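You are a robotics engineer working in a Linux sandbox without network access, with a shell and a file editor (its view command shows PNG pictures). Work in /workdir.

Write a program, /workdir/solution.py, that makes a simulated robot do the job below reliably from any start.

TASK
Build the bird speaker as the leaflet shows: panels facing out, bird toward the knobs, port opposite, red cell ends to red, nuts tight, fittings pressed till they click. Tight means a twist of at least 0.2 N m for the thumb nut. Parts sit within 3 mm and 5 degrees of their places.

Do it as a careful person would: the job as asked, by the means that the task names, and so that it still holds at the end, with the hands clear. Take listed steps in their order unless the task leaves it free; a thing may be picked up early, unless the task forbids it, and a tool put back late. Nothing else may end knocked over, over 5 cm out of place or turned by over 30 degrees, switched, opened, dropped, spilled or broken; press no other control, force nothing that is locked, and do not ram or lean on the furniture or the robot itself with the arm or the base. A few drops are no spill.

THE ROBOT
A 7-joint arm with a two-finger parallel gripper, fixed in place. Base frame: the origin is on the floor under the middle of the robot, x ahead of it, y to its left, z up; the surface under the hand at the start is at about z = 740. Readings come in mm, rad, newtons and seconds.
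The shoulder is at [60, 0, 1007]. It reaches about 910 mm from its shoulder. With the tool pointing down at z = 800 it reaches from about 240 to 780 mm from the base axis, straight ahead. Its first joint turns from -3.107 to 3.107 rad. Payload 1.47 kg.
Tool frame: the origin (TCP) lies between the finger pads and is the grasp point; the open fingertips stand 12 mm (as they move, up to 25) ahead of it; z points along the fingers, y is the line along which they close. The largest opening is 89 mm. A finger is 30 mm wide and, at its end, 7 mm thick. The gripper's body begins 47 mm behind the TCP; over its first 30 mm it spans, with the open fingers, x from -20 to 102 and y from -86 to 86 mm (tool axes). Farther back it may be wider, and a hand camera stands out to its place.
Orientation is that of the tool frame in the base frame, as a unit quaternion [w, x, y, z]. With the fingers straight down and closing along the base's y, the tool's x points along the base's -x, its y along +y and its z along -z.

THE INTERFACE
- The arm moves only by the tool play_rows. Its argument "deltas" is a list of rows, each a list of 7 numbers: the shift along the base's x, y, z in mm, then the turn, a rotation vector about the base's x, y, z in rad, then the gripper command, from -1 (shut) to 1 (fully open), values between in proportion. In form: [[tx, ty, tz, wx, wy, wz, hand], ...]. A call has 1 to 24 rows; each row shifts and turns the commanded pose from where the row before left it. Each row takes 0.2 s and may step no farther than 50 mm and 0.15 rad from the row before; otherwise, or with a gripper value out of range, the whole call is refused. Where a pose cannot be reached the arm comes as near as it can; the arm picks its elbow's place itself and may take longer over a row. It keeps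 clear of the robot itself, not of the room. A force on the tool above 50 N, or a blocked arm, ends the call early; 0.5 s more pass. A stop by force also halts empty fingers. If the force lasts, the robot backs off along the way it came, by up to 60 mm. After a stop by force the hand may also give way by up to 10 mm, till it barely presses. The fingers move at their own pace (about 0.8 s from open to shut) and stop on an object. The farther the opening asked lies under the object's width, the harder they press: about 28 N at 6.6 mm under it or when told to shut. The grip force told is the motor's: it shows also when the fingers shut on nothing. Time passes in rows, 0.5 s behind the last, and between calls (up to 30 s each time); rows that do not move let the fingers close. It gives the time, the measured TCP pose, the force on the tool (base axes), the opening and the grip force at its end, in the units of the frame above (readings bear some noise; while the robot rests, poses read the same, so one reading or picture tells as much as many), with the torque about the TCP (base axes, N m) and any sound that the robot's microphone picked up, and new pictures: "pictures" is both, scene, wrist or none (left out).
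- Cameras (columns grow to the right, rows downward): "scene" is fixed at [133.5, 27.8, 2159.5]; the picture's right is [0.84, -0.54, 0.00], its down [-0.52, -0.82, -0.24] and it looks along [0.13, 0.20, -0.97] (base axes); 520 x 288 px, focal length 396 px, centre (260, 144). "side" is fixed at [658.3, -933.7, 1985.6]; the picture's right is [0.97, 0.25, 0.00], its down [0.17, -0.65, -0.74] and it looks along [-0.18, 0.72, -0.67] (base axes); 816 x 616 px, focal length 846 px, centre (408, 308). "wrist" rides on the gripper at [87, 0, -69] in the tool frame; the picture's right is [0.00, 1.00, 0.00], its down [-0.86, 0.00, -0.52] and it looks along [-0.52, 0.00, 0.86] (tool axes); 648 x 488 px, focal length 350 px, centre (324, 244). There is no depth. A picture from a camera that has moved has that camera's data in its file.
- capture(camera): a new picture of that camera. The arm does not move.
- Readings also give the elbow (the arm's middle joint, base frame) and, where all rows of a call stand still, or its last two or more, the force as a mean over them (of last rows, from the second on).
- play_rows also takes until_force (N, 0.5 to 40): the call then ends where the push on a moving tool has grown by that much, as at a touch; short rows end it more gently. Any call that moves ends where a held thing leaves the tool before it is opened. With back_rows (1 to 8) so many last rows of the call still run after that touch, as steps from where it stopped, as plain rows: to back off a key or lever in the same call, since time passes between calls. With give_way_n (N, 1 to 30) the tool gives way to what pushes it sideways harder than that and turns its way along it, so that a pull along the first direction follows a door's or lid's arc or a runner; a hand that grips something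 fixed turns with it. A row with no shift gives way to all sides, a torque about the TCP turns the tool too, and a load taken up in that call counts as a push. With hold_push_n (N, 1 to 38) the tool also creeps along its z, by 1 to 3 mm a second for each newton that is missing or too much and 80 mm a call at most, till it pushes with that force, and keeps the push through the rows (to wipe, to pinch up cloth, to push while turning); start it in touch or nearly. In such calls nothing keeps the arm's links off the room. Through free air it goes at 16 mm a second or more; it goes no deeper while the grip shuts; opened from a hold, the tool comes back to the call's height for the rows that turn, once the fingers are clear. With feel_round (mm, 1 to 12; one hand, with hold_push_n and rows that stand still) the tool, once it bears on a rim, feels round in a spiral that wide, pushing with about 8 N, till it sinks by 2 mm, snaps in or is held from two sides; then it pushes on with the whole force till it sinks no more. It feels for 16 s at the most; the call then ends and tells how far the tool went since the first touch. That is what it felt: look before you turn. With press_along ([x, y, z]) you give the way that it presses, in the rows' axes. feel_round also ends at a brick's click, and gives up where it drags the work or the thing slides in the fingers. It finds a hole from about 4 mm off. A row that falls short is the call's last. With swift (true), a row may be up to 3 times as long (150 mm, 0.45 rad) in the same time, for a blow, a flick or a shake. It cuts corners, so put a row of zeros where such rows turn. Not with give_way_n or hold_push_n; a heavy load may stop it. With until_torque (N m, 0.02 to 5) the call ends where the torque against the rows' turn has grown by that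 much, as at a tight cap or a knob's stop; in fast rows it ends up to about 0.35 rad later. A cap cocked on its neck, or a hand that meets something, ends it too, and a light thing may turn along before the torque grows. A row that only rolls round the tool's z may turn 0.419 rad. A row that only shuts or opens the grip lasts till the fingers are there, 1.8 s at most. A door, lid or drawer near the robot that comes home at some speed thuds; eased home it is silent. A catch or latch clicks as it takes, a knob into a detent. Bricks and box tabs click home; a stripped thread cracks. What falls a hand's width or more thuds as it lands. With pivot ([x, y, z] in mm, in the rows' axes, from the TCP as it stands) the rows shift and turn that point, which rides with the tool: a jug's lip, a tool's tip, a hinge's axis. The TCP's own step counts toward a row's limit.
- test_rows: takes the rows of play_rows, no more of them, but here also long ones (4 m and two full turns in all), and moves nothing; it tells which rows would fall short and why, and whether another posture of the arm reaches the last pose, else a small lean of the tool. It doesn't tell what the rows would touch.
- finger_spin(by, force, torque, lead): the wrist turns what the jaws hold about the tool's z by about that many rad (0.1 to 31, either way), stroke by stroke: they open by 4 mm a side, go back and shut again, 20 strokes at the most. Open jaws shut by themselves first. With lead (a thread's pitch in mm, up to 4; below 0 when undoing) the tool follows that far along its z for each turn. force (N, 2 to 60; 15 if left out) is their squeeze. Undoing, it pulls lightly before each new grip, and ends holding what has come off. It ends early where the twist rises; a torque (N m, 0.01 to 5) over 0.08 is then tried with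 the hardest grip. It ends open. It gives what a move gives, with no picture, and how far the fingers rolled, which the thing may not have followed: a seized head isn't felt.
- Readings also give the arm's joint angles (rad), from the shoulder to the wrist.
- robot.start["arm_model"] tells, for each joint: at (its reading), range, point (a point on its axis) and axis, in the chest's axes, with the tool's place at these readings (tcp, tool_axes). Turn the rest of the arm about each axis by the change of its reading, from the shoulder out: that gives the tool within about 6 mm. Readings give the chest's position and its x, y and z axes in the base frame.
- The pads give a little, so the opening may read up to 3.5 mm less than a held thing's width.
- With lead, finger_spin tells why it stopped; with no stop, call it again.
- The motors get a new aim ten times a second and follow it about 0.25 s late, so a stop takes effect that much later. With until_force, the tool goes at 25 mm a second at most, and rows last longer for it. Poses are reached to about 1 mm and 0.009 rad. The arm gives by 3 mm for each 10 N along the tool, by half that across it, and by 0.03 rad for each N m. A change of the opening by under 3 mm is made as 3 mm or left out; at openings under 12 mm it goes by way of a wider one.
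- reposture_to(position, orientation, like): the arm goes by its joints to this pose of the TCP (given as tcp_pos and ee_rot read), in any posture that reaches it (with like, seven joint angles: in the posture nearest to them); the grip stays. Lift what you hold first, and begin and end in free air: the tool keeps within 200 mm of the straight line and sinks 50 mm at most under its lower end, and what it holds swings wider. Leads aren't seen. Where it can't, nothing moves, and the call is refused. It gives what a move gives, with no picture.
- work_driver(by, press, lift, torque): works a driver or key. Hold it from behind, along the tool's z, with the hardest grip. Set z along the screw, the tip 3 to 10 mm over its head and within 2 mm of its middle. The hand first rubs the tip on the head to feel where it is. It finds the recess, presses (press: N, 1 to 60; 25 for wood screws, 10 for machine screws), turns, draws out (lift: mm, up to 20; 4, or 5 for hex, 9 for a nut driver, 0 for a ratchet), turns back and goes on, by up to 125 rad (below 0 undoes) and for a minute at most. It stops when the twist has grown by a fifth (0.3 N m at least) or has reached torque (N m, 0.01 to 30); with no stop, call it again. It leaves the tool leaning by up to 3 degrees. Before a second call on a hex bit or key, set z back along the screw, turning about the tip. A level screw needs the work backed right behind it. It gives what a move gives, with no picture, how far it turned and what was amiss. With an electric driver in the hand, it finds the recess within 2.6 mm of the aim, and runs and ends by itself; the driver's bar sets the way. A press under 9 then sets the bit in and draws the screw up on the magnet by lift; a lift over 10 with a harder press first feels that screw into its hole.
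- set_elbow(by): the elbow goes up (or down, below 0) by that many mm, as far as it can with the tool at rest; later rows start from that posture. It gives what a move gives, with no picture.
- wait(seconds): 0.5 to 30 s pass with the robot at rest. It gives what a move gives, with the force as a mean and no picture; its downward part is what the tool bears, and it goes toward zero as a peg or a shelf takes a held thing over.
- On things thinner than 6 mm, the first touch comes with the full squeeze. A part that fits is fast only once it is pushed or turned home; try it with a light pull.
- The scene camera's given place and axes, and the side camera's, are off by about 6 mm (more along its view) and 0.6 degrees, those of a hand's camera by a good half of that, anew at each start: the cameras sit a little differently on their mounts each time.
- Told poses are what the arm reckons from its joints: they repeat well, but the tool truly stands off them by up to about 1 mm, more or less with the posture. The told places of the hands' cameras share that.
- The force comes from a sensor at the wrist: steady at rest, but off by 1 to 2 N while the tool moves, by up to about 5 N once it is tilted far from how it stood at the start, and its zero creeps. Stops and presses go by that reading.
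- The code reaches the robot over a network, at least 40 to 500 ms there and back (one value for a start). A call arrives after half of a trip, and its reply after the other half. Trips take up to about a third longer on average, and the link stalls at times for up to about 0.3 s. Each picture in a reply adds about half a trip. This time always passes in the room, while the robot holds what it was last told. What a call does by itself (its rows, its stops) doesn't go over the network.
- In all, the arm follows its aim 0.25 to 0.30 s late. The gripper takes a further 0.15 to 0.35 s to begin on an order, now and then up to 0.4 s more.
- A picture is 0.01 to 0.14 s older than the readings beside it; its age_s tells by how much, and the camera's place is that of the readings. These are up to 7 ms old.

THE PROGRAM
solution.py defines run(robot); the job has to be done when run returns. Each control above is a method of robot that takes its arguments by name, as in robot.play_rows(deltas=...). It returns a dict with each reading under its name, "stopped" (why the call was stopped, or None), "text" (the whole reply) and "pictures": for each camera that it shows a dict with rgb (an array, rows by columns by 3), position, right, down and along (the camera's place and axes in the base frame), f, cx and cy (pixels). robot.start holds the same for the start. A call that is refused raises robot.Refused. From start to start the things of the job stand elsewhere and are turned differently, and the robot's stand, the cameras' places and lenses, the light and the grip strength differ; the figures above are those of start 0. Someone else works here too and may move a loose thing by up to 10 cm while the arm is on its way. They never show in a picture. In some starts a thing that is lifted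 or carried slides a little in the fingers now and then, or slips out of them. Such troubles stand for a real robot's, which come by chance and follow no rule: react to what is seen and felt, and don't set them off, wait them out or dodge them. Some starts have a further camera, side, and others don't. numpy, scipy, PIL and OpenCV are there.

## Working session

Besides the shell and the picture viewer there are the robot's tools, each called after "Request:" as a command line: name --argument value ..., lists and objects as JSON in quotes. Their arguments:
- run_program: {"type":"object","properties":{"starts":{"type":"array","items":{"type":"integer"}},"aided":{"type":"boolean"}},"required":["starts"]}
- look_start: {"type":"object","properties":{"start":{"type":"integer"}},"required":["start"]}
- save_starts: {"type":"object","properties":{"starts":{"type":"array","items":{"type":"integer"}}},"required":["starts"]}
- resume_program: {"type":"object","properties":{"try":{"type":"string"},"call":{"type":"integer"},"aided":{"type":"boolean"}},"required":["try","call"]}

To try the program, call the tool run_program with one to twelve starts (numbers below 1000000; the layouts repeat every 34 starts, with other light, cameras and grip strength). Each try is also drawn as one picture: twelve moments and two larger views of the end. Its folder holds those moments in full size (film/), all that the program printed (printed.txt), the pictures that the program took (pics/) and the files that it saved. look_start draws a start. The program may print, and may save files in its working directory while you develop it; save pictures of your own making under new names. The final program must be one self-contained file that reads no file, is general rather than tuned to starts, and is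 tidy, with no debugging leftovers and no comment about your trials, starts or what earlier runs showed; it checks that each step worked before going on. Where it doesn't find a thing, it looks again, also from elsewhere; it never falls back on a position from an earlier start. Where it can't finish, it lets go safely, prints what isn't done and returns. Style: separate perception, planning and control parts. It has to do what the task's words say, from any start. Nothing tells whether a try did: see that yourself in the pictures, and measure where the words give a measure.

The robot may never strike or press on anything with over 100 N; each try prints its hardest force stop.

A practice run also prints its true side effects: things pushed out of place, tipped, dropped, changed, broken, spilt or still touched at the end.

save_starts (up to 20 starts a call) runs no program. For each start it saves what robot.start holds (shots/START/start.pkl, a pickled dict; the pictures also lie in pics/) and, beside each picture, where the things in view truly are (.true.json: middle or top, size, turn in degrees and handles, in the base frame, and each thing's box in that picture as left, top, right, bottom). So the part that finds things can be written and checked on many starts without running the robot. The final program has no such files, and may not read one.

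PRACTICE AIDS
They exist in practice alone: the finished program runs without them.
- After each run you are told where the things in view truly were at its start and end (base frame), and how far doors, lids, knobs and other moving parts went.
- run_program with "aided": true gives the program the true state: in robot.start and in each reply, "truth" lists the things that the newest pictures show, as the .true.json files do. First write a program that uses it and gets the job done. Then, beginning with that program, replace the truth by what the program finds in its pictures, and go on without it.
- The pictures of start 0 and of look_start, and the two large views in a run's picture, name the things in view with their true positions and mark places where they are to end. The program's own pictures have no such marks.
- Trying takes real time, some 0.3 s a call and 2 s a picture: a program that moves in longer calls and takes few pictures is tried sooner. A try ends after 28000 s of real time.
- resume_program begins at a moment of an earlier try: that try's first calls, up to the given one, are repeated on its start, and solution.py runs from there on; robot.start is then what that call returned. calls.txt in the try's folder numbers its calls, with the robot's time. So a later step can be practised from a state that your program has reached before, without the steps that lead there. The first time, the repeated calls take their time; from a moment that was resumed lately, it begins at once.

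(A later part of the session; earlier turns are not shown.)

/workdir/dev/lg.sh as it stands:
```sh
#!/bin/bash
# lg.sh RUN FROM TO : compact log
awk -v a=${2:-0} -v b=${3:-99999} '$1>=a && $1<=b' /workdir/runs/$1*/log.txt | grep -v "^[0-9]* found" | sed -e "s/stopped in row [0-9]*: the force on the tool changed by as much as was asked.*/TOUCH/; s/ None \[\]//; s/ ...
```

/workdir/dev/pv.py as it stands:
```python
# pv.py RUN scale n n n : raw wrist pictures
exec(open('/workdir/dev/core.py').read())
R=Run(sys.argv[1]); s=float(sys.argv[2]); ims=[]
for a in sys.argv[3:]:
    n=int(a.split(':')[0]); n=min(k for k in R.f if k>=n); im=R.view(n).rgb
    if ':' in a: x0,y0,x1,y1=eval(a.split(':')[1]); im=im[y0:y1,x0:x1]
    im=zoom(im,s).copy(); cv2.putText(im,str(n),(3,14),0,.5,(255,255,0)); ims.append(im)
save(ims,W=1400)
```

Request:
run_program --starts '[83,84,85,86,87,70,73,78,103,105,108,111]' --aided true

```text
start 83: the program ran to its end; ended at 2824 s after 714 calls; force stops 0; side effects: none; picture: runs/051_start83/film.png
truly, at the start (base frame, mm): speaker plinth middle [302.0, 471.0, 809.0], turned -61.0 degrees; corner post middle [-5.0, 695.0, 796.0], turned -45.0 degrees; corner post middle [112.0, 794.0, 796.0], turned 122.0 degrees; corner post middle [90.0, 677.0, 796.0], turned -48.0 degrees; corner post middle [122.0, 568.0, 796.0], turned -45.0 degrees; bird panel middle [87.0, 745.0, 793.0], turned -45.0 degrees; port panel middle [175.0, 663.0, 793.0], turned -45.0 degrees; rosette panel middle [150.0, 808.0, 793.0], turned -45.0 degrees; rosette panel middle [235.0, 723.0, 793.0], turned -45.0 degrees; top board middle [551.0, 335.0, 761.0], turned -38.0 degrees; small loudspeaker middle [665.0, 292.0, 764.0], turned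 -38.0 degrees; brass grille middle [620.0, 233.0, 752.0], turned -38.0 degrees; amplifier card middle [448.0, 273.0, 771.0], turned -38.0 degrees; battery cell middle [522.0, 233.0, 755.0], turned -38.0 degrees; wooden knob middle [583.0, 176.0, 754.0], turned -38.0 degrees; battery cell middle [501.0, 207.0, 755.0], turned -38.0 degrees
truly, at the end (base frame, mm): speaker plinth middle [302.0, 471.0, 809.0], turned -62.0 degrees; corner post middle [399.0, 459.0, 809.0], turned 119.0 degrees; corner post middle [345.0, 558.0, 809.0], turned -151.0 degrees; corner post middle [300.0, 406.0, 809.0], turned 28.0 degrees; corner post middle [247.0, 505.0, 809.0], turned -62.0 degrees; bird panel middle [271.0, 453.0, 811.0], turned -62.0 degrees; port panel middle [374.0, 510.0, 811.0], turned 118.0 degrees; rosette panel middle [295.0, 533.0, 811.0], turned -151.0 degrees; rosette panel middle [350.0, 430.0, 811.0], turned 29.0 degrees; top board middle [322.0, 482.0, 864.0], turned -61.0 degrees; small loudspeaker middle [323.0, 482.0, 859.0], turned -9.0 degrees; brass grille middle [322.0, 482.0, 876.0], turned 55.0 degrees; amplifier card middle [290.0, 464.0, 790.0], turned -61.0 degrees; battery cell middle [349.0, 496.0, 776.0], turned -61.0 degrees; wooden knob middle [254.0, 399.0, 775.0], turned 171.0 degrees; battery cell middle [322.0, 482.0, 776.0], turned -61.0 degrees
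cell  card panel rille knob built 20

start 84: the program ran to its end; ended at 2081 s after 625 calls; force stops 0; side effects: none; picture: runs/051_start84/film.png
truly, at the start (base frame, mm): speaker plinth middle [428.0, 468.0, 809.0], turned -148.0 degrees; corner post middle [52.0, 633.0, 796.0], turned -48.0 degrees; corner post middle [104.0, 641.0, 796.0], turned -131.0 degrees; corner post middle [195.0, 562.0, 796.0], turned 165.0 degrees; corner post middle [173.0, 500.0, 796.0], turned -48.0 degrees; bird panel middle [146.0, 678.0, 793.0], turned -48.0 degrees; port panel middle [231.0, 593.0, 793.0], turned -48.0 degrees; rosette panel middle [212.0, 739.0, 793.0], turned -48.0 degrees; rosette panel middle [293.0, 650.0, 793.0], turned -48.0 degrees; top board middle [643.0, 259.0, 761.0], turned -51.0 degrees; small loudspeaker middle [744.0, 192.0, 764.0], turned -51.0 degrees; brass grille middle [687.0, 144.0, 752.0], turned -51.0 degrees; amplifier card middle [528.0, 222.0, 771.0], turned -51.0 degrees; battery cell middle [592.0, 167.0, 755.0], turned -51.0 degrees; wooden knob middle [638.0, 97.0, 754.0], turned -51.0 degrees; battery cell middle [566.0, 146.0, 755.0], turned -51.0 degrees
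truly, at the end (base frame, mm): speaker plinth middle [427.0, 468.0, 809.0], turned -148.0 degrees; corner post middle [421.0, 371.0, 809.0], turned 31.0 degrees; corner post middle [458.0, 525.0, 809.0], turned -148.0 degrees; corner post middle [517.0, 430.0, 809.0], turned 122.0 degrees; corner post middle [363.0, 466.0, 809.0], turned -58.0 degrees; bird panel middle [409.0, 498.0, 811.0], turned -148.0 degrees; port panel middle [470.0, 399.0, 811.0], turned 32.0 degrees; rosette panel middle [490.0, 479.0, 811.0], turned 122.0 degrees; rosette panel middle [391.0, 417.0, 811.0], turned -58.0 degrees; top board middle [440.0, 447.0, 864.0], turned -58.0 degrees; small loudspeaker middle [440.0, 448.0, 859.0], turned -4.0 degrees; brass grille middle [440.0, 447.0, 876.0], turned 41.0 degrees; amplifier card middle [420.0, 480.0, 790.0], turned -148.0 degrees; battery cell middle [455.0, 422.0, 776.0], turned -148.0 degrees; wooden knob middle [353.0, 512.0, 775.0], turned 98.0 degrees; battery cell middle [439.0, 449.0, 776.0], turned -148.0 degrees
built 20

start 85: the program ran to its end; ended at 2635 s after 729 calls; force stops 0; side effects: none; picture: runs/051_start85/film.png
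truly, at the start (base frame, mm): speaker plinth middle [250.0, 453.0, 809.0], turned -62.0 degrees; corner post middle [-40.0, 653.0, 796.0], turned -42.0 degrees; corner post middle [7.0, 679.0, 796.0], turned 110.0 degrees; corner post middle [49.0, 572.0, 796.0], turned 48.0 degrees; corner post middle [93.0, 532.0, 796.0], turned -42.0 degrees; bird panel middle [50.0, 707.0, 793.0], turned -42.0 degrees; port panel middle [142.0, 630.0, 793.0], turned -42.0 degrees; rosette panel middle [110.0, 773.0, 793.0], turned -42.0 degrees; rosette panel middle [199.0, 693.0, 793.0], turned -42.0 degrees; top board middle [496.0, 337.0, 761.0], turned -44.0 degrees; small loudspeaker middle [604.0, 283.0, 764.0], turned -44.0 degrees; brass grille middle [554.0, 229.0, 752.0], turned -44.0 degrees; amplifier card middle [387.0, 286.0, 771.0], turned -44.0 degrees; battery cell middle [457.0, 239.0, 755.0], turned -44.0 degrees; wooden knob middle [511.0, 176.0, 754.0], turned -44.0 degrees; battery cell middle [433.0, 215.0, 755.0], turned -44.0 degrees
truly, at the end (base frame, mm): speaker plinth middle [249.0, 452.0, 809.0], turned -62.0 degrees; corner post middle [346.0, 440.0, 809.0], turned 118.0 degrees; corner post middle [293.0, 539.0, 809.0], turned -152.0 degrees; corner post middle [194.0, 487.0, 809.0], turned -62.0 degrees; corner post middle [246.0, 388.0, 809.0], turned 28.0 degrees; bird panel middle [218.0, 436.0, 811.0], turned -62.0 degrees; port panel middle [321.0, 491.0, 811.0], turned 118.0 degrees; rosette panel middle [242.0, 516.0, 811.0], turned -152.0 degrees; rosette panel middle [297.0, 412.0, 811.0], turned 28.0 degrees; top board middle [269.0, 463.0, 864.0], turned -62.0 degrees; small loudspeaker middle [269.0, 463.0, 859.0], turned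 175.0 degrees; brass grille middle [269.0, 463.0, 876.0], turned 73.0 degrees; amplifier card middle [237.0, 446.0, 790.0], turned -62.0 degrees; battery cell middle [296.0, 477.0, 776.0], turned -62.0 degrees; wooden knob middle [163.0, 452.0, 775.0], turned -166.0 degrees; battery cell middle [269.0, 463.0, 776.0], turned -62.0 degrees
panel eaker built 20

start 86: the program ran to its end; ended at 3047 s after 819 calls; force stops 0; side effects: none; picture: runs/051_start86/film.png
truly, at the start (base frame, mm): speaker plinth middle [350.0, 524.0, 809.0], turned 128.0 degrees; corner post middle [-5.0, 695.0, 796.0], turned -45.0 degrees; corner post middle [42.0, 730.0, 796.0], turned 80.0 degrees; corner post middle [80.0, 610.0, 796.0], turned 45.0 degrees; corner post middle [122.0, 568.0, 796.0], turned -45.0 degrees; bird panel middle [87.0, 745.0, 793.0], turned -45.0 degrees; port panel middle [175.0, 663.0, 793.0], turned -45.0 degrees; rosette panel middle [150.0, 808.0, 793.0], turned -45.0 degrees; rosette panel middle [235.0, 723.0, 793.0], turned -45.0 degrees; top board middle [564.0, 346.0, 761.0], turned -38.0 degrees; small loudspeaker middle [677.0, 303.0, 764.0], turned -38.0 degrees; brass grille middle [633.0, 244.0, 752.0], turned -38.0 degrees; amplifier card middle [460.0, 284.0, 771.0], turned -38.0 degrees; battery cell middle [535.0, 244.0, 755.0], turned -38.0 degrees; wooden knob middle [595.0, 187.0, 754.0], turned -38.0 degrees; battery cell middle [514.0, 218.0, 755.0], turned -38.0 degrees
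truly, at the end (base frame, mm): speaker plinth middle [350.0, 524.0, 809.0], turned 128.0 degrees; corner post middle [253.0, 520.0, 809.0], turned -52.0 degrees; corner post middle [322.0, 431.0, 809.0], turned 37.0 degrees; corner post middle [341.0, 588.0, 809.0], turned -142.0 degrees; corner post middle [410.0, 500.0, 809.0], turned 128.0 degrees; bird panel middle [378.0, 546.0, 811.0], turned 128.0 degrees; port panel middle [286.0, 474.0, 811.0], turned -52.0 degrees; rosette panel middle [367.0, 463.0, 811.0], turned 38.0 degrees; rosette panel middle [295.0, 556.0, 811.0], turned -142.0 degrees; top board middle [331.0, 510.0, 864.0], turned 38.0 degrees; small loudspeaker middle [331.0, 510.0, 859.0], turned 0.0 degrees; brass grille middle [331.0, 510.0, 876.0], turned 61.0 degrees; amplifier card middle [360.0, 533.0, 790.0], turned 128.0 degrees; battery cell middle [308.0, 491.0, 776.0], turned 128.0 degrees; wooden knob middle [435.0, 540.0, 775.0], turned -157.0 degrees; battery cell middle [332.0, 510.0, 776.0], turned 128.0 degrees
cell  card board knob built 20

start 87: the program ran to its end; ended at 2212 s after 696 calls; force stops 0; side effects: none; picture: runs/051_start87/film.png
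truly, at the start (base frame, mm): speaker plinth middle [417.0, 368.0, 809.0], turned 152.0 degrees; corner post middle [46.0, 532.0, 796.0], turned -44.0 degrees; corner post middle [104.0, 564.0, 796.0], turned -48.0 degrees; corner post middle [174.0, 472.0, 796.0], turned -46.0 degrees; corner post middle [175.0, 407.0, 796.0], turned -44.0 degrees; bird panel middle [137.0, 583.0, 793.0], turned -44.0 degrees; port panel middle [227.0, 504.0, 793.0], turned -44.0 degrees; rosette panel middle [199.0, 648.0, 793.0], turned -44.0 degrees; rosette panel middle [286.0, 564.0, 793.0], turned -44.0 degrees; top board middle [630.0, 187.0, 761.0], turned -44.0 degrees; small loudspeaker middle [738.0, 134.0, 764.0], turned -44.0 degrees; brass grille middle [688.0, 79.0, 752.0], turned -44.0 degrees; amplifier card middle [521.0, 136.0, 771.0], turned -44.0 degrees; battery cell middle [591.0, 89.0, 755.0], turned -44.0 degrees; wooden knob middle [645.0, 26.0, 754.0], turned -44.0 degrees; battery cell middle [567.0, 65.0, 755.0], turned -44.0 degrees
truly, at the end (base frame, mm): speaker plinth middle [416.0, 368.0, 809.0], turned 152.0 degrees; corner post middle [329.0, 325.0, 809.0], turned -28.0 degrees; corner post middle [427.0, 271.0, 809.0], turned 62.0 degrees; corner post middle [481.0, 370.0, 809.0], turned 152.0 degrees; corner post middle [382.0, 423.0, 809.0], turned -119.0 degrees; bird panel middle [433.0, 399.0, 811.0], turned 152.0 degrees; port panel middle [378.0, 296.0, 811.0], turned -29.0 degrees; rosette panel middle [354.0, 375.0, 811.0], turned -118.0 degrees; rosette panel middle [456.0, 319.0, 811.0], turned 61.0 degrees; top board middle [405.0, 348.0, 864.0], turned -28.0 degrees; small loudspeaker middle [405.0, 348.0, 859.0], turned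 -28.0 degrees; brass grille middle [405.0, 348.0, 876.0], turned 47.0 degrees; amplifier card middle [423.0, 380.0, 790.0], turned 152.0 degrees; battery cell middle [391.0, 321.0, 776.0], turned 151.0 degrees; wooden knob middle [417.0, 454.0, 775.0], turned -1.0 degrees; battery cell middle [405.0, 348.0, 776.0], turned 152.0 degrees
b nut rille knob built 20

start 70: the program ran to its end; ended at 2114 s after 701 calls; force stops 0; side effects: none; picture: runs/051_start70/film.png
truly, at the start (base frame, mm): speaker plinth middle [447.0, 499.0, 809.0], turned -57.0 degrees; corner post middle [61.0, 711.0, 796.0], turned -44.0 degrees; corner post middle [104.0, 669.0, 796.0], turned 46.0 degrees; corner post middle [146.0, 628.0, 796.0], turned 46.0 degrees; corner post middle [189.0, 586.0, 796.0], turned -44.0 degrees; bird panel middle [152.0, 762.0, 793.0], turned -44.0 degrees; port panel middle [241.0, 682.0, 793.0], turned -44.0 degrees; rosette panel middle [214.0, 826.0, 793.0], turned -44.0 degrees; rosette panel middle [300.0, 742.0, 793.0], turned -44.0 degrees; top board middle [650.0, 335.0, 761.0], turned -48.0 degrees; small loudspeaker middle [754.0, 273.0, 764.0], turned -48.0 degrees; brass grille middle [700.0, 223.0, 752.0], turned -48.0 degrees; amplifier card middle [537.0, 292.0, 771.0], turned -48.0 degrees; battery cell middle [604.0, 240.0, 755.0], turned -49.0 degrees; wooden knob middle [653.0, 173.0, 754.0], turned -48.0 degrees; battery cell middle [578.0, 218.0, 755.0], turned -49.0 degrees
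truly, at the end (base frame, mm): speaker plinth middle [424.0, 470.0, 809.0], turned -57.0 degrees; corner post middle [461.0, 561.0, 809.0], turned -147.0 degrees; corner post middle [522.0, 468.0, 809.0], turned 123.0 degrees; corner post middle [367.0, 499.0, 809.0], turned -56.0 degrees; corner post middle [428.0, 406.0, 809.0], turned 34.0 degrees; bird panel middle [395.0, 451.0, 811.0], turned -57.0 degrees; port panel middle [493.0, 516.0, 811.0], turned 123.0 degrees; rosette panel middle [412.0, 532.0, 811.0], turned -147.0 degrees; rosette panel middle [477.0, 435.0, 811.0], turned 34.0 degrees; top board middle [444.0, 484.0, 864.0], turned -57.0 degrees; small loudspeaker middle [444.0, 483.0, 859.0], turned 0.0 degrees; brass grille middle [444.0, 484.0, 876.0], turned 47.0 degrees; amplifier card middle [413.0, 463.0, 790.0], turned -57.0 degrees; battery cell middle [469.0, 500.0, 776.0], turned -57.0 degrees; wooden knob middle [382.0, 395.0, 775.0], turned -180.0 degrees; battery cell middle [443.0, 483.0, 776.0], turned -57.0 degrees
cell board built 20

start 73: the program ran to its end; ended at 2978 s after 875 calls; force stops 0; side effects: none; picture: runs/051_start73/film.png
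truly, at the start (base frame, mm): speaker plinth middle [349.0, 526.0, 809.0], turned -59.0 degrees; corner post middle [-14.0, 716.0, 796.0], turned -51.0 degrees; corner post middle [80.0, 676.0, 796.0], turned 131.0 degrees; corner post middle [45.0, 719.0, 796.0], turned -167.0 degrees; corner post middle [100.0, 577.0, 796.0], turned -51.0 degrees; bird panel middle [82.0, 756.0, 793.0], turned -51.0 degrees; port panel middle [162.0, 666.0, 793.0], turned -51.0 degrees; rosette panel middle [151.0, 813.0, 793.0], turned -51.0 degrees; rosette panel middle [227.0, 720.0, 793.0], turned -51.0 degrees; top board middle [527.0, 361.0, 761.0], turned -50.0 degrees; small loudspeaker middle [629.0, 296.0, 764.0], turned -50.0 degrees; brass grille middle [573.0, 247.0, 752.0], turned -50.0 degrees; amplifier card middle [413.0, 322.0, 771.0], turned -50.0 degrees; battery cell middle [477.0, 268.0, 755.0], turned -51.0 degrees; wooden knob middle [524.0, 199.0, 754.0], turned -50.0 degrees; battery cell middle [451.0, 246.0, 755.0], turned -51.0 degrees
truly, at the end (base frame, mm): speaker plinth middle [336.0, 504.0, 809.0], turned -59.0 degrees; corner post middle [375.0, 593.0, 809.0], turned -149.0 degrees; corner post middle [337.0, 440.0, 809.0], turned 31.0 degrees; corner post middle [433.0, 497.0, 809.0], turned 121.0 degrees; corner post middle [279.0, 535.0, 809.0], turned -58.0 degrees; bird panel middle [306.0, 486.0, 811.0], turned -59.0 degrees; port panel middle [406.0, 547.0, 811.0], turned 121.0 degrees; rosette panel middle [326.0, 566.0, 811.0], turned -149.0 degrees; rosette panel middle [386.0, 467.0, 811.0], turned 31.0 degrees; top board middle [356.0, 517.0, 864.0], turned -149.0 degrees; small loudspeaker middle [356.0, 517.0, 859.0],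 turned -12.0 degrees; brass grille middle [356.0, 517.0, 876.0], turned 44.0 degrees; amplifier card middle [325.0, 497.0, 790.0], turned -59.0 degrees; battery cell middle [382.0, 532.0, 776.0], turned -59.0 degrees; wooden knob middle [291.0, 430.0, 775.0], turned 60.0 degrees; battery cell middle [355.0, 516.0, 776.0], turned -59.0 degrees
post panel board eaker rille knob built 20

start 78: the program ran to its end; ended at 2648 s after 846 calls; force stops 0; side effects: none; picture: runs/051_start78/film.png
truly, at the start (base frame, mm): speaker plinth middle [415.0, 443.0, 809.0], turned -116.0 degrees; corner post middle [84.0, 676.0, 796.0], turned -48.0 degrees; corner post middle [124.0, 631.0, 796.0], turned 42.0 degrees; corner post middle [210.0, 616.0, 796.0], turned -151.0 degrees; corner post middle [205.0, 542.0, 796.0], turned -48.0 degrees; bird panel middle [178.0, 720.0, 793.0], turned -48.0 degrees; port panel middle [262.0, 635.0, 793.0], turned -48.0 degrees; rosette panel middle [244.0, 781.0, 793.0], turned -48.0 degrees; rosette panel middle [325.0, 692.0, 793.0], turned -48.0 degrees; top board middle [660.0, 296.0, 761.0], turned -48.0 degrees; small loudspeaker middle [764.0, 236.0, 764.0], turned -48.0 degrees; brass grille middle [711.0, 184.0, 752.0], turned -48.0 degrees; amplifier card middle [547.0, 252.0, 771.0], turned -48.0 degrees; battery cell middle [614.0, 201.0, 755.0], turned -48.0 degrees; wooden knob middle [664.0, 134.0, 754.0], turned -48.0 degrees; battery cell middle [589.0, 178.0, 755.0], turned -48.0 degrees
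truly, at the end (base frame, mm): speaker plinth middle [415.0, 442.0, 809.0], turned -117.0 degrees; corner post middle [512.0, 456.0, 809.0], turned 153.0 degrees; corner post middle [462.0, 356.0, 809.0], turned 63.0 degrees; corner post middle [412.0, 507.0, 809.0], turned -116.0 degrees; corner post middle [361.0, 407.0, 809.0], turned -26.0 degrees; bird panel middle [384.0, 458.0, 811.0], turned -117.0 degrees; port panel middle [489.0, 406.0, 811.0], turned 64.0 degrees; rosette panel middle [463.0, 484.0, 811.0], turned 153.0 degrees; rosette panel middle [410.0, 380.0, 811.0], turned -26.0 degrees; top board middle [436.0, 431.0, 864.0], turned -27.0 degrees; small loudspeaker middle [437.0, 431.0, 859.0], turned -168.0 degrees; brass grille middle [436.0, 431.0, 876.0], turned 47.0 degrees; amplifier card middle [403.0, 448.0, 790.0], turned -117.0 degrees; battery cell middle [463.0, 418.0, 776.0], turned -117.0 degrees; wooden knob middle [365.0, 512.0, 775.0], turned 154.0 degrees; battery cell middle [435.0, 432.0, 776.0], turned -117.0 degrees
b nut eaker rille knob built 20

start 103: the program ran to its end; ended at 2144 s after 632 calls; force stops 0; side effects: none; picture: runs/051_start103/film.png
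truly, at the start (base frame, mm): speaker plinth middle [237.0, 409.0, 809.0], turned -53.0 degrees; corner post middle [-97.0, 618.0, 796.0], turned -43.0 degrees; corner post middle [-54.0, 576.0, 796.0], turned 47.0 degrees; corner post middle [2.0, 589.0, 796.0], turned -45.0 degrees; corner post middle [34.0, 494.0, 796.0], turned -43.0 degrees; bird panel middle [-7.0, 670.0, 793.0], turned -43.0 degrees; port panel middle [84.0, 591.0, 793.0], turned -43.0 degrees; rosette panel middle [55.0, 735.0, 793.0], turned -43.0 degrees; rosette panel middle [142.0, 652.0, 793.0], turned -43.0 degrees; top board middle [474.0, 285.0, 761.0], turned -46.0 degrees; small loudspeaker middle [581.0, 228.0, 764.0], turned -46.0 degrees; brass grille middle [528.0, 175.0, 752.0], turned -46.0 degrees; amplifier card middle [363.0, 238.0, 771.0], turned -46.0 degrees; battery cell middle [432.0, 189.0, 755.0], turned -46.0 degrees; wooden knob middle [484.0, 124.0, 754.0], turned -46.0 degrees; battery cell middle [407.0, 165.0, 755.0], turned -46.0 degrees
truly, at the end (base frame, mm): speaker plinth middle [237.0, 409.0, 809.0], turned -53.0 degrees; corner post middle [334.0, 413.0, 809.0], turned 127.0 degrees; corner post middle [266.0, 502.0, 809.0], turned -143.0 degrees; corner post middle [245.0, 345.0, 809.0], turned 37.0 degrees; corner post middle [177.0, 434.0, 809.0], turned -52.0 degrees; bird panel middle [209.0, 387.0, 811.0], turned -53.0 degrees; port panel middle [302.0, 459.0, 811.0], turned 127.0 degrees; rosette panel middle [219.0, 470.0, 811.0], turned -143.0 degrees; rosette panel middle [290.0, 376.0, 811.0], turned 37.0 degrees; top board middle [256.0, 424.0, 864.0], turned -53.0 degrees; small loudspeaker middle [256.0, 424.0, 859.0], turned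 -9.0 degrees; brass grille middle [256.0, 424.0, 876.0], turned 65.0 degrees; amplifier card middle [226.0, 401.0, 790.0], turned -53.0 degrees; battery cell middle [279.0, 442.0, 776.0], turned -52.0 degrees; wooden knob middle [200.0, 331.0, 775.0], turned -175.0 degrees; battery cell middle [255.0, 423.0, 776.0], turned -53.0 degrees
b nut rille built 20

start 105: the program ran to its end; ended at 3535 s after 876 calls; force stops 0; side effects: none; picture: runs/051_start105/film.png
truly, at the start (base frame, mm): speaker plinth middle [246.0, 407.0, 809.0], turned 95.0 degrees; corner post middle [-88.0, 616.0, 796.0], turned -42.0 degrees; corner post middle [-34.0, 650.0, 796.0], turned -17.0 degrees; corner post middle [16.0, 590.0, 796.0], turned 1.0 degrees; corner post middle [45.0, 495.0, 796.0], turned -42.0 degrees; bird panel middle [1.0, 670.0, 793.0], turned -42.0 degrees; port panel middle [93.0, 593.0, 793.0], turned -42.0 degrees; rosette panel middle [61.0, 736.0, 793.0], turned -42.0 degrees; rosette panel middle [150.0, 656.0, 793.0], turned -42.0 degrees; top board middle [493.0, 276.0, 761.0], turned -41.0 degrees; small loudspeaker middle [604.0, 228.0, 764.0], turned -41.0 degrees; brass grille middle [557.0, 171.0, 752.0], turned -41.0 degrees; amplifier card middle [387.0, 219.0, 771.0], turned -41.0 degrees; battery cell middle [459.0, 176.0, 755.0], turned -41.0 degrees; wooden knob middle [517.0, 116.0, 754.0], turned -41.0 degrees; battery cell middle [437.0, 151.0, 755.0], turned -41.0 degrees
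truly, at the end (base frame, mm): speaker plinth middle [245.0, 407.0, 809.0], turned 95.0 degrees; corner post middle [161.0, 455.0, 809.0], turned -86.0 degrees; corner post middle [171.0, 344.0, 809.0], turned 6.0 degrees; corner post middle [282.0, 354.0, 809.0], turned 95.0 degrees; corner post middle [272.0, 466.0, 809.0], turned -175.0 degrees; bird panel middle [280.0, 410.0, 811.0], turned 95.0 degrees; port panel middle [164.0, 400.0, 811.0], turned -85.0 degrees; rosette panel middle [227.0, 347.0, 811.0], turned 5.0 degrees; rosette panel middle [217.0, 463.0, 811.0], turned -174.0 degrees; top board middle [221.0, 405.0, 864.0], turned 5.0 degrees; small loudspeaker middle [222.0, 405.0, 859.0], turned -6.0 degrees; brass grille middle [221.0, 405.0, 876.0], turned 54.0 degrees; amplifier card middle [259.0, 408.0, 790.0], turned 95.0 degrees; battery cell middle [192.0, 402.0, 776.0], turned 95.0 degrees; wooden knob middle [325.0, 374.0, 775.0], turned 10.0 degrees; battery cell middle [222.0, 405.0, 776.0], turned 95.0 degrees
panel board knob built 20

start 108: the program ran to its end; ended at 3299 s after 753 calls; force stops 0; side effects: none; picture: runs/051_start108/film.png
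truly, at the start (base frame, mm): speaker plinth middle [454.0, 443.0, 809.0], turned 155.0 degrees; corner post middle [84.0, 666.0, 796.0], turned -49.0 degrees; corner post middle [268.0, 689.0, 796.0], turned -154.0 degrees; corner post middle [174.0, 635.0, 796.0], turned 112.0 degrees; corner post middle [201.0, 529.0, 796.0], turned -49.0 degrees; bird panel middle [179.0, 708.0, 793.0], turned -49.0 degrees; port panel middle [261.0, 620.0, 793.0], turned -49.0 degrees; rosette panel middle [247.0, 766.0, 793.0], turned -49.0 degrees; rosette panel middle [325.0, 675.0, 793.0], turned -49.0 degrees; top board middle [680.0, 309.0, 761.0], turned -52.0 degrees; small loudspeaker middle [780.0, 241.0, 764.0], turned -52.0 degrees; brass grille middle [722.0, 194.0, 752.0], turned -52.0 degrees; amplifier card middle [565.0, 274.0, 771.0], turned -52.0 degrees; battery cell middle [627.0, 218.0, 755.0], turned -52.0 degrees; wooden knob middle [672.0, 148.0, 754.0], turned -52.0 degrees; battery cell middle [600.0, 197.0, 755.0], turned -52.0 degrees
truly, at the end (base frame, mm): speaker plinth middle [454.0, 443.0, 809.0], turned 155.0 degrees; corner post middle [417.0, 496.0, 809.0], turned -114.0 degrees; corner post middle [472.0, 348.0, 809.0], turned 65.0 degrees; corner post middle [518.0, 450.0, 809.0], turned 155.0 degrees; corner post middle [370.0, 395.0, 809.0], turned -25.0 degrees; bird panel middle [469.0, 476.0, 811.0], turned 155.0 degrees; port panel middle [421.0, 369.0, 811.0], turned -25.0 degrees; rosette panel middle [498.0, 397.0, 811.0], turned 65.0 degrees; rosette panel middle [392.0, 446.0, 811.0], turned -115.0 degrees; top board middle [444.0, 422.0, 864.0], turned -25.0 degrees; small loudspeaker middle [444.0, 422.0, 859.0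], turned -17.0 degrees; brass grille middle [444.0, 422.0, 876.0], turned 44.0 degrees; amplifier card middle [460.0, 455.0, 790.0], turned 155.0 degrees; battery cell middle [432.0, 395.0, 776.0], turned 156.0 degrees; wooden knob middle [522.0, 496.0, 775.0], turned -15.0 degrees; battery cell middle [445.0, 423.0, 776.0], turned 155.0 degrees
cell knob built 20

start 111: the program ran to its end; ended at 3125 s after 836 calls; force stops 0; side effects: none; picture: runs/051_start111/film.png
truly, at the start (base frame, mm): speaker plinth middle [294.0, 437.0, 809.0], turned -144.0 degrees; corner post middle [-76.0, 624.0, 796.0], turned -45.0 degrees; corner post middle [-33.0, 582.0, 796.0], turned 45.0 degrees; corner post middle [1.0, 631.0, 796.0], turned 38.0 degrees; corner post middle [52.0, 497.0, 796.0], turned -45.0 degrees; bird panel middle [16.0, 674.0, 793.0], turned -45.0 degrees; port panel middle [105.0, 593.0, 793.0], turned -45.0 degrees; rosette panel middle [80.0, 737.0, 793.0], turned -45.0 degrees; rosette panel middle [164.0, 652.0, 793.0], turned -45.0 degrees; top board middle [475.0, 257.0, 761.0], turned -42.0 degrees; small loudspeaker middle [585.0, 208.0, 764.0], turned -42.0 degrees; brass grille middle [538.0, 152.0, 752.0], turned -42.0 degrees; amplifier card middle [368.0, 202.0, 771.0], turned -42.0 degrees; battery cell middle [440.0, 158.0, 755.0], turned -42.0 degrees; wooden knob middle [497.0, 97.0, 754.0], turned -42.0 degrees; battery cell middle [417.0, 132.0, 755.0], turned -42.0 degrees
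truly, at the end (base frame, mm): speaker plinth middle [294.0, 437.0, 809.0], turned -144.0 degrees; corner post middle [320.0, 497.0, 809.0], turned -144.0 degrees; corner post middle [296.0, 340.0, 809.0], turned 36.0 degrees; corner post middle [386.0, 406.0, 809.0], turned 126.0 degrees; corner post middle [230.0, 430.0, 809.0], turned -53.0 degrees; bird panel middle [273.0, 466.0, 811.0], turned -144.0 degrees; port panel middle [342.0, 371.0, 811.0], turned 36.0 degrees; rosette panel middle [355.0, 453.0, 811.0], turned 126.0 degrees; rosette panel middle [261.0, 384.0, 811.0], turned -54.0 degrees; top board middle [308.0, 418.0, 864.0], turned -54.0 degrees; small loudspeaker middle [308.0, 418.0, 859.0], turned 10.0 degrees; brass grille middle [308.0, 418.0, 876.0], turned 54.0 degrees; amplifier card middle [286.0, 448.0, 790.0], turned -144.0 degrees; battery cell middle [326.0, 394.0, 776.0], turned -144.0 degrees; wooden knob middle [281.0, 522.0, 775.0], turned 123.0 degrees; battery cell middle [308.0, 419.0, 776.0], turned -144.0 degrees
 card panel b nut rille knob built 20
```

```bash
cd /workdir; for d in runs/051_*; do echo "== $d $(grep -c DROPPED $d/log.txt) drops"; grep "SETBACK" $d/log.txt | grep -v "dropped" | sed 's/\[.*//; s/None$//; s/stopped in row [0-9]*: //; s/; the commanded.*//' | cut -c1-110 | tr '\n' ';'; echo; grep -c Traceback $d/log.txt | grep -v "^0"; done; grep -l "leant on\|thud" runs/051_*/replies.txt; grep -h -o "the [a-z ]* leant on[^|]*" runs/051_*/replies.txt
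```

```text
== runs/051_start103 2 drops
319 SETBACK the thumb nut is not where it was seen ;417 SETBACK the arm was stopped: the held thing left the tool;
== runs/051_start105 3 drops
240 SETBACK the fingers missed the panel ;263 SETBACK the fingers missed the panel ;287 SETBACK the fingers missed the panel ;313 SETBACK the fingers missed the panel ;336 SETBACK the fingers missed the panel ;359 SETBACK the fingers missed the panel ;386 SETBACK the fingers missed the panel ;408 SETBACK the fingers missed the panel ;436 SETBACK the panel has left the fingers ;
== runs/051_start108 2 drops
500 SETBACK the arm was stopped: the held thing left the tool;
== runs/051_start111 5 drops
310 SETBACK the fingers missed the panel ;333 SETBACK the fingers missed the panel ;
== runs/051_start70 2 drops
531 SETBACK the arm was stopped: the held thing left the tool;
== runs/051_start73 6 drops
693 SETBACK the grille is not where it was seen ;
== runs/051_start78 4 drops
520 SETBACK the loudspeaker is not where it was seen ;549 SETBACK the fingers missed the loudspeaker ;564 SETBACK the fingers missed the loudspeaker ;
== runs/051_start83 5 drops

== runs/051_start84 0 drops

== runs/051_start85 2 drops

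== runs/051_start86 4 drops

== runs/051_start87 3 drops
438 SETBACK the thumb nut is not where it was seen ;
runs/051_start105/replies.txt
runs/051_start108/replies.txt
runs/051_start111/replies.txt
runs/051_start73/replies.txt
runs/051_start78/replies.txt
runs/051_start83/replies.txt
runs/051_start85/replies.txt
runs/051_start86/replies.txt
runs/051_start87/replies.txt
```

```bash
cd /workdir; cat dev/final.py dev/head.txt; python3 dev/final.py /tmp/final.py; wc -l /tmp/final.py; awk 'length>140' /tmp/final.py
```

```text
# builds the final solution.py: the sources without the calls to the development harness
import ast,glob,sys
HEAD=open('/workdir/dev/head.txt').read()
s=''.join(open(f).read() for f in sorted(glob.glob('/workdir/src/[a-y]_*.py')))
s=s.replace("if scene.plinth or self.persist(self.survey):","if self.persist(self.survey):")
DEBUG={'note','show','trace','state','checkpoint'}
def debug(n):
    if isinstance(n,ast.Expr) and isinstance(n.value,ast.Call) and getattr(n.value.func,'id',None) in DEBUG: return True
    return isinstance(n,(ast.If,ast.For)) and not n.orelse and all(map(debug,n.body))
drop=set()
for n in ast.walk(ast.parse(s)):
    if debug(n): drop|=set(range(n.lineno,n.end_lineno+1))
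s=HEAD+''.join(l for i,l in enumerate(s.splitlines(True),1) if i not in drop)
tree=ast.parse(s)
# unused and undefined names
import builtins
loads={n.id for n in ast.walk(tree) if isinstance(n,ast.Name) and isinstance(n.ctx,ast.Load)}
attrs={n.attr for n in ast.walk(tree) if isinstance(n,ast.Attribute) and isinstance(n.ctx,ast.Load)}
stores={n.id for n in ast.walk(tree) if isinstance(n,ast.Name) and isinstance(n.ctx,ast.Store)}|{a.arg for a in ast.walk(tree) if isinstance(a,ast.arg)}
defs={n.name for n in ast.walk(tree) if isinstance(n,(ast.FunctionDef,ast.ClassDef))}|{n.name for n in ast.walk(tree) if isinstance(n,ast.ExceptHandler) and n.name}
imps={(a.asname or a.name) for n in ast.walk(tree) if isinstance(n,(ast.Import,ast.ImportFrom)) for a in n.names}
print('undefined',loads-stores-defs-imps-set(dir(builtins)))
print('unused',(stores|defs|imps)-loads-attrs)
print('unread attrs',{n.attr for n in ast.walk(tree) if isinstance(n,ast.Attribute) and isinstance(n.ctx,ast.Store)}-attrs)
for f in ast.walk(tree):
    if isinstance(f,ast.FunctionDef):
        L={n.id for n in ast.walk(f) if isinstance(n,ast.Name) and isinstance(n.ctx,ast.Load)}
        S={n.id for n in ast.walk(f) if isinstance(n,ast.Name) and isinstance(n.ctx,ast.Store)}|{a.arg for a in f.args.args}
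        if S-L-{'_','self'}: print('  in',f.name,S-L-{'_','self'})
print('lines',s.count('\n'),'longest',max(map(len,s.splitlines())),'over 140:',sum(len(l)>140 for l in s.splitlines()))
open(sys.argv[1] if len(sys.argv)>1 else '/workdir/solution.py','w').write(s)
"""Builds the bird speaker with a 7-joint arm, a two-finger gripper and the hand's camera.

The steps are the leaflet's: cells, amplifier card, posts, panels, top board, thumb
nuts, loudspeaker, grille and knobs. The file has four parts:

  the kit      shapes, colours and grips of the parts, and their places on the plinth
  perception   finds the things by colour and fits their shapes to the edges in the pictures
  planning     chooses grips, viewpoints and ways that the arm reaches without touching anything
  control      takes each part, measures it in the hand, feels it into its seat and checks it there

A step that fails raises a Setback. The hand is then taken clear, the place is looked
at anew, a fallen part is taken up again, and the step is repeated.
"""

undefined set()
unused {'__post_init__', '_'}
unread attrs set()
lines 2671 longest 149 over 140: 3
2671 /tmp/final.py
        former = min((thing for thing in self.lost if thing.kind is kind), key=lambda thing: distance(thing.frame, part.frame), default=part)
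            poses = [spun(scene.trays[CASE_TRAY].frame @ perch @ pose(turn=(slope - np.pi / 2) * X), angle) for perch in PERCHES for angle in angles]
    others, failures = around(part.frame, scene.obstacles(without=part), 520), [prise.quarter for prise in spoilt if isinstance(prise, Prise)]
```

```bash
cd /workdir; W=150 dev/lg.sh 051_start105 205 480 | grep -v "search\|tray\|spot\|carving\| panel [0-9]" | head -120
```

```text
206 plan 0.07 0.00 0.00 0.00
211 grip 8.20 27.60 [0. 0.5 0.1] [-0.1 0.2 0.2 | -3 -2 3]
215 DROPPED panel port 19.76
215 SETBACK dropped None
219 fallen panel [0.81 0.64 0.81 0.64] 0.00 bird
224 fallen panel [0.82 0.51 0.82 0.51] 0.00 bird
224 prise 5.55 (0 7 84 0.14)
229 landed [0.3 -0.2 -2.6 | -3 -1 4] [-0.1 0.3 0.3]
237 preload 2.62 [ 2. 1.1 12.7]
238 drawn 0.00 22.40 [ 0.3 0.1 -0.2] False
239 pinched 0.00 23.30 [ 0. 0. -0.2]
239 swung 0.00 23.30 [ 0. 0. -0.2] False
239 grip 0.00 23.30 [ 0. 0. -0.2] [0.0 0.0 0.0 | -0 -0 0]
240 SETBACK the fingers missed the panel [ 96.32 593.09 759.05]
244 fallen panel [0.81 0.64 0.81 0.64] 0.00 bird
249 fallen panel [0.8 0.48 0.8 0.48] 0.00 bird
249 prise 8.00 None
249 prise 5.62 (3 7 84 0.14)
254 landed [0.9 -1.1 -2.2 | 2 3 4] [-0.2 -0.1 0.7]
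260 preload 5.19 [ 1.7 -2.8 11.9]
261 drawn 65.60 0.10 [-0.3 -0.1 -0.1] stopped in row 5: the held thing left the tool; the commanded pose is now the measured one
262 pinched 0.00 22.60 [-3.2 1.5 6.4]
262 swung 0.00 22.60 [-3.2 1.5 6.4] False
262 grip 0.00 22.60 [-3.2 1.5 6.4] [0.0 0.0 0.0 | 0 0 0]
263 SETBACK the fingers missed the panel [102.37 599.43 760.06]
267 fallen panel [0.87 0.68 0.87 0.68] 0.00 bird
272 fallen panel [0.8 0.49 0.8 0.49] 0.00 bird
272 prise 8.00 None
272 prise 7.80 (2 5 84 0.14)
278 landed [-0.3 -1.5 -2.1 | -2 -2 6] [ 0.1 -0.3 0.4]
284 preload 0.99 [ 1.7 -1.8 15.8]
285 drawn 0.00 22.70 [-0.1 0. -0.1] False
286 pinched 0.00 22.40 [ 0.2 0. -0.2]
286 swung 0.00 22.40 [ 0.2 0. -0.2] False
286 grip 0.00 22.40 [ 0.2 0. -0.2] [0.0 -0.0 0.0 | 0 0 -0]
287 SETBACK the fingers missed the panel [109.1 598.22 759.94]
294 fallen panel [0.81 0.65 0.81 0.65] 0.00 bird
299 fallen panel [0.79 0.53 0.79 0.53] 0.00 bird
299 prise 8.00 None
299 prise 8.87 (3 7 84 0.14)
304 landed [0.7 0.0 -1.3 | -4 0 2] [0.2 0.2 0.6]
310 preload 6.47 [ 1.5 -3.3 11.9]
311 drawn 0.00 22.60 [-0.3 0.1 -0.2] False
312 pinched 0.00 22.00 [-0.1 0.2 0. ]
312 swung 0.00 22.00 [-0.1 0.2 0. ] False
312 grip 0.00 22.00 [-0.1 0.2 0. ] [0.0 -0.0 0.0 | -0 0 0]
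313 SETBACK the fingers missed the panel [ 99.5 584.71 758.91]
317 fallen panel [0.86 0.64 0.86 0.64] 0.00 bird
322 fallen panel [0.87 0.55 0.87 0.55] 0.00 bird
322 prise 8.00 None
322 prise 10.12 (0 7 84 0.14)
327 landed [-0.3 1.1 -3.0 | -4 1 3] [ 0. -0.2 0.4]
333 preload 0.19 [ 0.6 2.3 11.6]
334 drawn 0.00 22.70 [0.2 0.2 0.2] False
335 pinched 0.00 22.80 [0.1 0.2 0.2]
335 swung 0.00 22.80 [0.1 0.2 0.2] False
335 grip 0.00 22.80 [0.1 0.2 0.2] [0.0 -0.0 0.0 | -0 -0 -0]
336 SETBACK the fingers missed the panel [113.83 570.33 757.69]
340 fallen panel [0.9 0.71 0.9 0.71] 0.00 bird
345 fallen panel [0.82 0.5 0.82 0.5 ] 0.00 bird
345 prise 8.00 None
345 prise 11.50 (2 7 84 0.14)
351 landed [-0.0 -0.5 -1.5 | -0 0 3] [-0.1 -0.2 0.8]
356 preload 7.51 [-0.9 -2.2 14.7]
357 drawn 0.00 23.10 [-0.4 0. -0.1] stopped in row 16: the held thing left the tool; the commanded pose is now the measured one
358 pinched 0.00 22.40 [-0.3 0. -0.2]
358 swung 0.00 22.40 [-0.3 0. -0.2] False
358 grip 0.00 22.40 [-0.3 0. -0.2] [0.0 0.0 0.0 | 0 0 0]
359 SETBACK the fingers missed the panel [117.73 574.93 758.63]
365 fallen panel [0.85 0.67 0.85 0.67] 0.00 bird
370 fallen panel [0.89 0.52 0.89 0.52] 0.00 bird
370 prise 8.00 None
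370 prise 14.29 (3 7 84 0.14)
376 landed [-0.7 -0.4 -2.1 | -2 -2 -1] [-0.1 -0.3 0.8]
383 preload 6.04 [ 1.2 -2.3 12.2]
384 drawn 0.00 23.10 [-0.1 0.1 0.5] False
385 pinched 0.00 22.70 [0.2 0.1 0.4]
385 swung 0.00 22.70 [0.2 0.1 0.4] False
385 grip 0.00 22.70 [0.2 0.1 0.4] [0.0 -0.0 0.0 | -0 0 0]
386 SETBACK the fingers missed the panel [109.53 567.03 757.67]
390 fallen panel [0.86 0.61 0.86 0.61] 0.00 bird
395 fallen panel [0.82 0.53 0.82 0.53] 0.00 bird
395 prise 8.00 None
395 prise 15.34 (0 7 84 0.14)
401 landed [0.2 0.4 -10.3 | 1 1 3] [ 0.4 -0.5 0.5]
405 preload -3.08 [ 0.2 -0.1 0.3]
406 drawn 0.00 22.60 [0.1 0.1 0.1] False
407 pinched 0.00 22.70 [ 0.3 -0.1 -0.1]
407 swung 0.00 22.70 [ 0.3 -0.1 -0.1] False
407 grip 0.00 22.70 [ 0.3 -0.1 -0.1] [-0.0 -0.0 -0.0 | -0 -0 -0]
408 SETBACK the fingers missed the panel [119.74 564.22 757.12]
415 fallen panel [0.82 0.63 0.82 0.63] 0.00 bird
420 fallen panel [0.89 0.56 0.89 0.56] 0.00 bird
420 prise 8.00 None
420 prise 17.40 (2 5 84 0.14)
426 landed [0.6 -0.2 -1.6 | -3 -4 -1] [ 0. -0.5 0.7]
432 preload 7.91 [ 1.3 -2.6 17.1]
433 drawn 11.20 24.70 [1.8 1.6 2.3] False
434 pinched 11.20 24.30 [1.9 1.7 2.2]
435 swung 7.50 13.70 [0.9 1.7 1.5] False
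435 grip 7.50 13.70 [0.9 1.7 1.5] [0.0 -0.0 0.0 | -0 0 0]
436 SETBACK the panel has left the fingers None
440 fallen panel [0.75 0.61 0.75 0.61] 0.00 bird
445 fallen panel [0.77 0.52 0.77 0.52] 0.02 bird
445 prise 8.00 None
445 prise 13.38 (0 9 30 0.0)
451 landed [-0.4 0.4 1.0 | -4 2 -2] [-0.3 0.5 1.3]
456 preload 8.26 [ 0.6 -1. 11.8]
457 drawn 13.90 27.80 [0.9 1.5 6.3] False
458 pinched 13.90 27.60 [0.6 1.2 6.1]
459 swung 8.20 28.20 [ 0.3 -0.2 -0.7] False
459 grip 8.20 28.20 [ 0.3 -0.2 -0.7] [0.0 0.0 -0.0 | -0 0 0]
461 held 0.68 [-0.5 -0.3 -2.7 | -16 4 1]
462 held 0.70 [0.1 -0.3 -2.6 | -14 -4 1]
468 aimed [-0.3 0.2 9.8 | -1 2 -2] [ 0.1 0.2 -0.1] c3 w8.2
469 down [-0.4 0.5 0.2 | -1 2 -2] [ 0.5 -0.4 3.9] c3 w8.2
472 press [-0.8 1.3 0.1 | 6 4 -2] [ 0.7 -0.4 7.4] c3 w8.2
478 plan 2.11 1.95 0.00 0.25
```

```bash
cd /workdir; python3 dev/pv.py 051_start105 0.7 218 222 225 242 443 446; W=150 dev/lg.sh 051_start111 280 370 | grep "prise\|landed\|preload\|drawn\|SETB\|DROP"; W=150 dev/lg.sh 051_start78 480 620 | grep -v "tray" | head -70
```

```text
285 DROPPED panel bird 43.93
285 SETBACK dropped None
294 prise 5.52 (0 7 84 0.14)
299 landed [0.2 1.2 -2.1 | -4 -0 3] [-0.5 0.1 2.5]
307 preload 2.54 [ 2.2 1.1 11.6]
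308 drawn 28.80 0.10 [-0.4 -0.1 0. ] stopped in row 14: the held thing left the tool; the commanded pose is now the measured one
310 SETBACK the fingers missed the panel [ 21.59 677.23 758.04]
318 prise 8.00 None
318 prise 4.96 (1 7 84 0.14)
324 landed [0.4 -1.1 0.0 | 6 2 5] [-0.9 0.3 2.7]
330 preload 4.56 [-0.3 -5.2 14. ]
331 drawn 0.00 21.90 [-0.5 -0.1 -0.1] stopped in row 16: the held thing left the tool; the commanded pose is now the measured one
333 SETBACK the fingers missed the panel [ 34.31 691.56 758.21]
341 prise 8.00 None
341 prise 8.90 (1 7 84 0.14)
346 landed [0.7 -0.3 3.1 | 4 -3 -2] [ 0.1 0. -0.2]
353 preload 10.06 [ 2.1 -4.7 12.4]
354 drawn 18.00 24.00 [ 0.9 -0.7 5.1] False
481 spin 18.50 False [-0.04 0.91 28.61] 38.00 None
485 spin 15.71 False [ 0.31 0.68 30.81] 38.00 None
487 spin 3.72 True [-0.03 1.32 30.71] 38.00 the twist at the wrist rose to the torque asked for
489 spin 0.02 True [ 0.06 0.42 29.41] 38.50 the twist at the wrist rose to the torque asked for
490 plinth 0.63 [0.2 0.3 -0.3 | -0 0 -5]
490 seated 0.55 0.91 [-0.3 0.3 -1.8 | -2 -6 -0]
490 ===== 15 thumb nut t 1547.80
490 plan 4.18 0.00 0.00 0.00
492 spot 0.52 0.88 [-0.5 0.7 -0.0 | -0 -0 0]
496 grip 26.00 28.30 [ 0.2 0. -0.1] [0.2 0.2 -0.1 | -1 -2 0]
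498 held 0.65 [0.2 0.0 0.6 | 0 -3 -0]
498 plinth 0.60 [-0.2 -0.3 0.0 | 0 0 8]
499 held 0.67 [0.4 -0.0 0.5 | 0 -6 -0]
499 plinth 0.62 [-0.2 0.0 0.1 | -0 0 1]
502 aimed [0.1 -0.3 10.8 | -3 -3 -0] [-0.1 0. 0. ] c3 w26.0
503 down [0.6 0.1 5.7 | -3 -3 -0] [-0.5 -0.2 0.4] c3 w26.0 row 6: the force on the tool changed by as much a
505 press [0.6 0.1 5.7 | -3 -3 -0] [-1.9 0.3 3.7] c3 w26.0
508 spin 18.50 False [ 0.08 0.45 30.82] 39.30 None
513 spin 15.88 False [ 0.66 -0.08 29.62] 38.70 None
515 spin 3.81 True [ 0.64 -0.38 29.52] 39.50 the twist at the wrist rose to the torque asked for
518 spin 0.04 True [ 0.18 0.35 30.02] 38.00 the twist at the wrist rose to the torque asked for
519 plinth 0.62 [-0.1 0.8 0.0 | -0 0 0]
519 seated 0.64 0.91 [-0.2 -0.4 -0.2 | 4 -3 0]
519 ===== 16 loudspeaker t 1758.90
519 plan 3.10 0.90 0.00 0.30
520 spot 0.09 0.14 [1.6 -0.1 -0.0 | 0 0 -0]
520 SETBACK the loudspeaker is not where it was seen [764.52 236.24 745.32]
524 spot 0.11 0.08 [0.1 -0.9 -0.0 | 0 -0 0]
524 spot 0.72 0.84 [-0.0 -0.3 -0.1 | 0 -0 -0]
524 spot 0.67 0.96 [1.1 -0.3 0.0 | 0 -0 0]
524 search loudspeaker 1.17 [741.9 255.6 776.9] 0.00
524 search loudspeaker 1.09 [741.9 255.6 776.9] 0.00
524 plan 3.10 0.90 0.00 0.30
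525 spot 0.67 0.82 [-0.4 0.3 -0.2 | 0 -0 -0]
530 grip 52.50 27.50 [ 0. -0.4 0.1] [-0.1 -0.2 0.6 | 2 4 0]
534 DROPPED loudspeaker 137.20
534 SETBACK dropped None
538 search loudspeaker 0.96 [678.7 365.1 756.2] 161.37
538 search loudspeaker 0.96 [678.7 365.1 756.2] 161.37
538 spot 0.70 0.83 [-0.2 0.2 -0.1 | 0 -0 -0]
538 spot 0.66 0.95 [-0.1 0.2 -0.0 | -0 -0 -0]
542 search loudspeaker 0.79 [678.6 365.3 757.5] 161.76
542 search loudspeaker 0.79 [678.6 365.3 757.5] 161.76
542 prise 8.00 None
542 plan 1.12 0.80 0.00 2.23
543 spot 0.73 0.87 [0.1 0.2 2.3 | -9 23 -0]
548 grip 34.10 26.90 [ 0.6 -1.4 0.8] [0.2 -0.2 -0.6 | -4 6 0]
549 SETBACK the fingers missed the loudspeaker [687.37 362.19 785.62]
553 search loudspeaker 0.91 [678.9 365.4 757.4] 162.02
553 search loudspeaker 0.91 [678.9 365.4 757.4] 162.02
556 search loudspeaker 0.79 [678.6 365.6 757.3] 161.85
556 search loudspeaker 0.79 [678.6 365.6 757.3] 161.85
556 prise 8.00 None
556 plan 3.74 2.29 0.00 2.49
558 spot 0.56 0.90 [3.0 0.1 0.5 | -3 -38 0]
563 grip 34.10 27.30 [ 0.3 -0.6 -0.2] [0.5 -0.6 -0.4 | 5 5 -1]
564 SETBACK the fingers missed the loudspeaker [690.69 361.84 786.25]
568 search loudspeaker 0.90 [679.1 364.7 756.8] 162.34
568 search loudspeaker 0.90 [679.1 364.7 756.8] 162.34
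571 search loudspeaker 0.80 [679.1 365.1 757.4] 163.04
571 search loudspeaker 0.80 [679.1 365.1 757.4] 163.04
571 prise 8.00 None
571 plan 4.44 2.12 0.00 2.36
572 spot 0.64 0.90 [0.5 0.1 1.4 | -0 -15 0]
577 grip 52.80 27.50 [1.3 0.6 2.7] [1.7 -0.4 -2.0 | 5 6 -2]
581 held 0.67 [-0.7 -0.0 3.4 | -1 -5 -1]
583 laid [7.1 -0.3 -0.2 | -0 -5 6] [0.3 0.7 1.2]
588 search loudspeaker 0.82 [177.6 619. 773. ] 70.72
588 search loudspeaker 0.82 [177.6 619. 773. ] 70.72
593 search loudspeaker 0.75 [177. 619.3 772.3] 71.52
```

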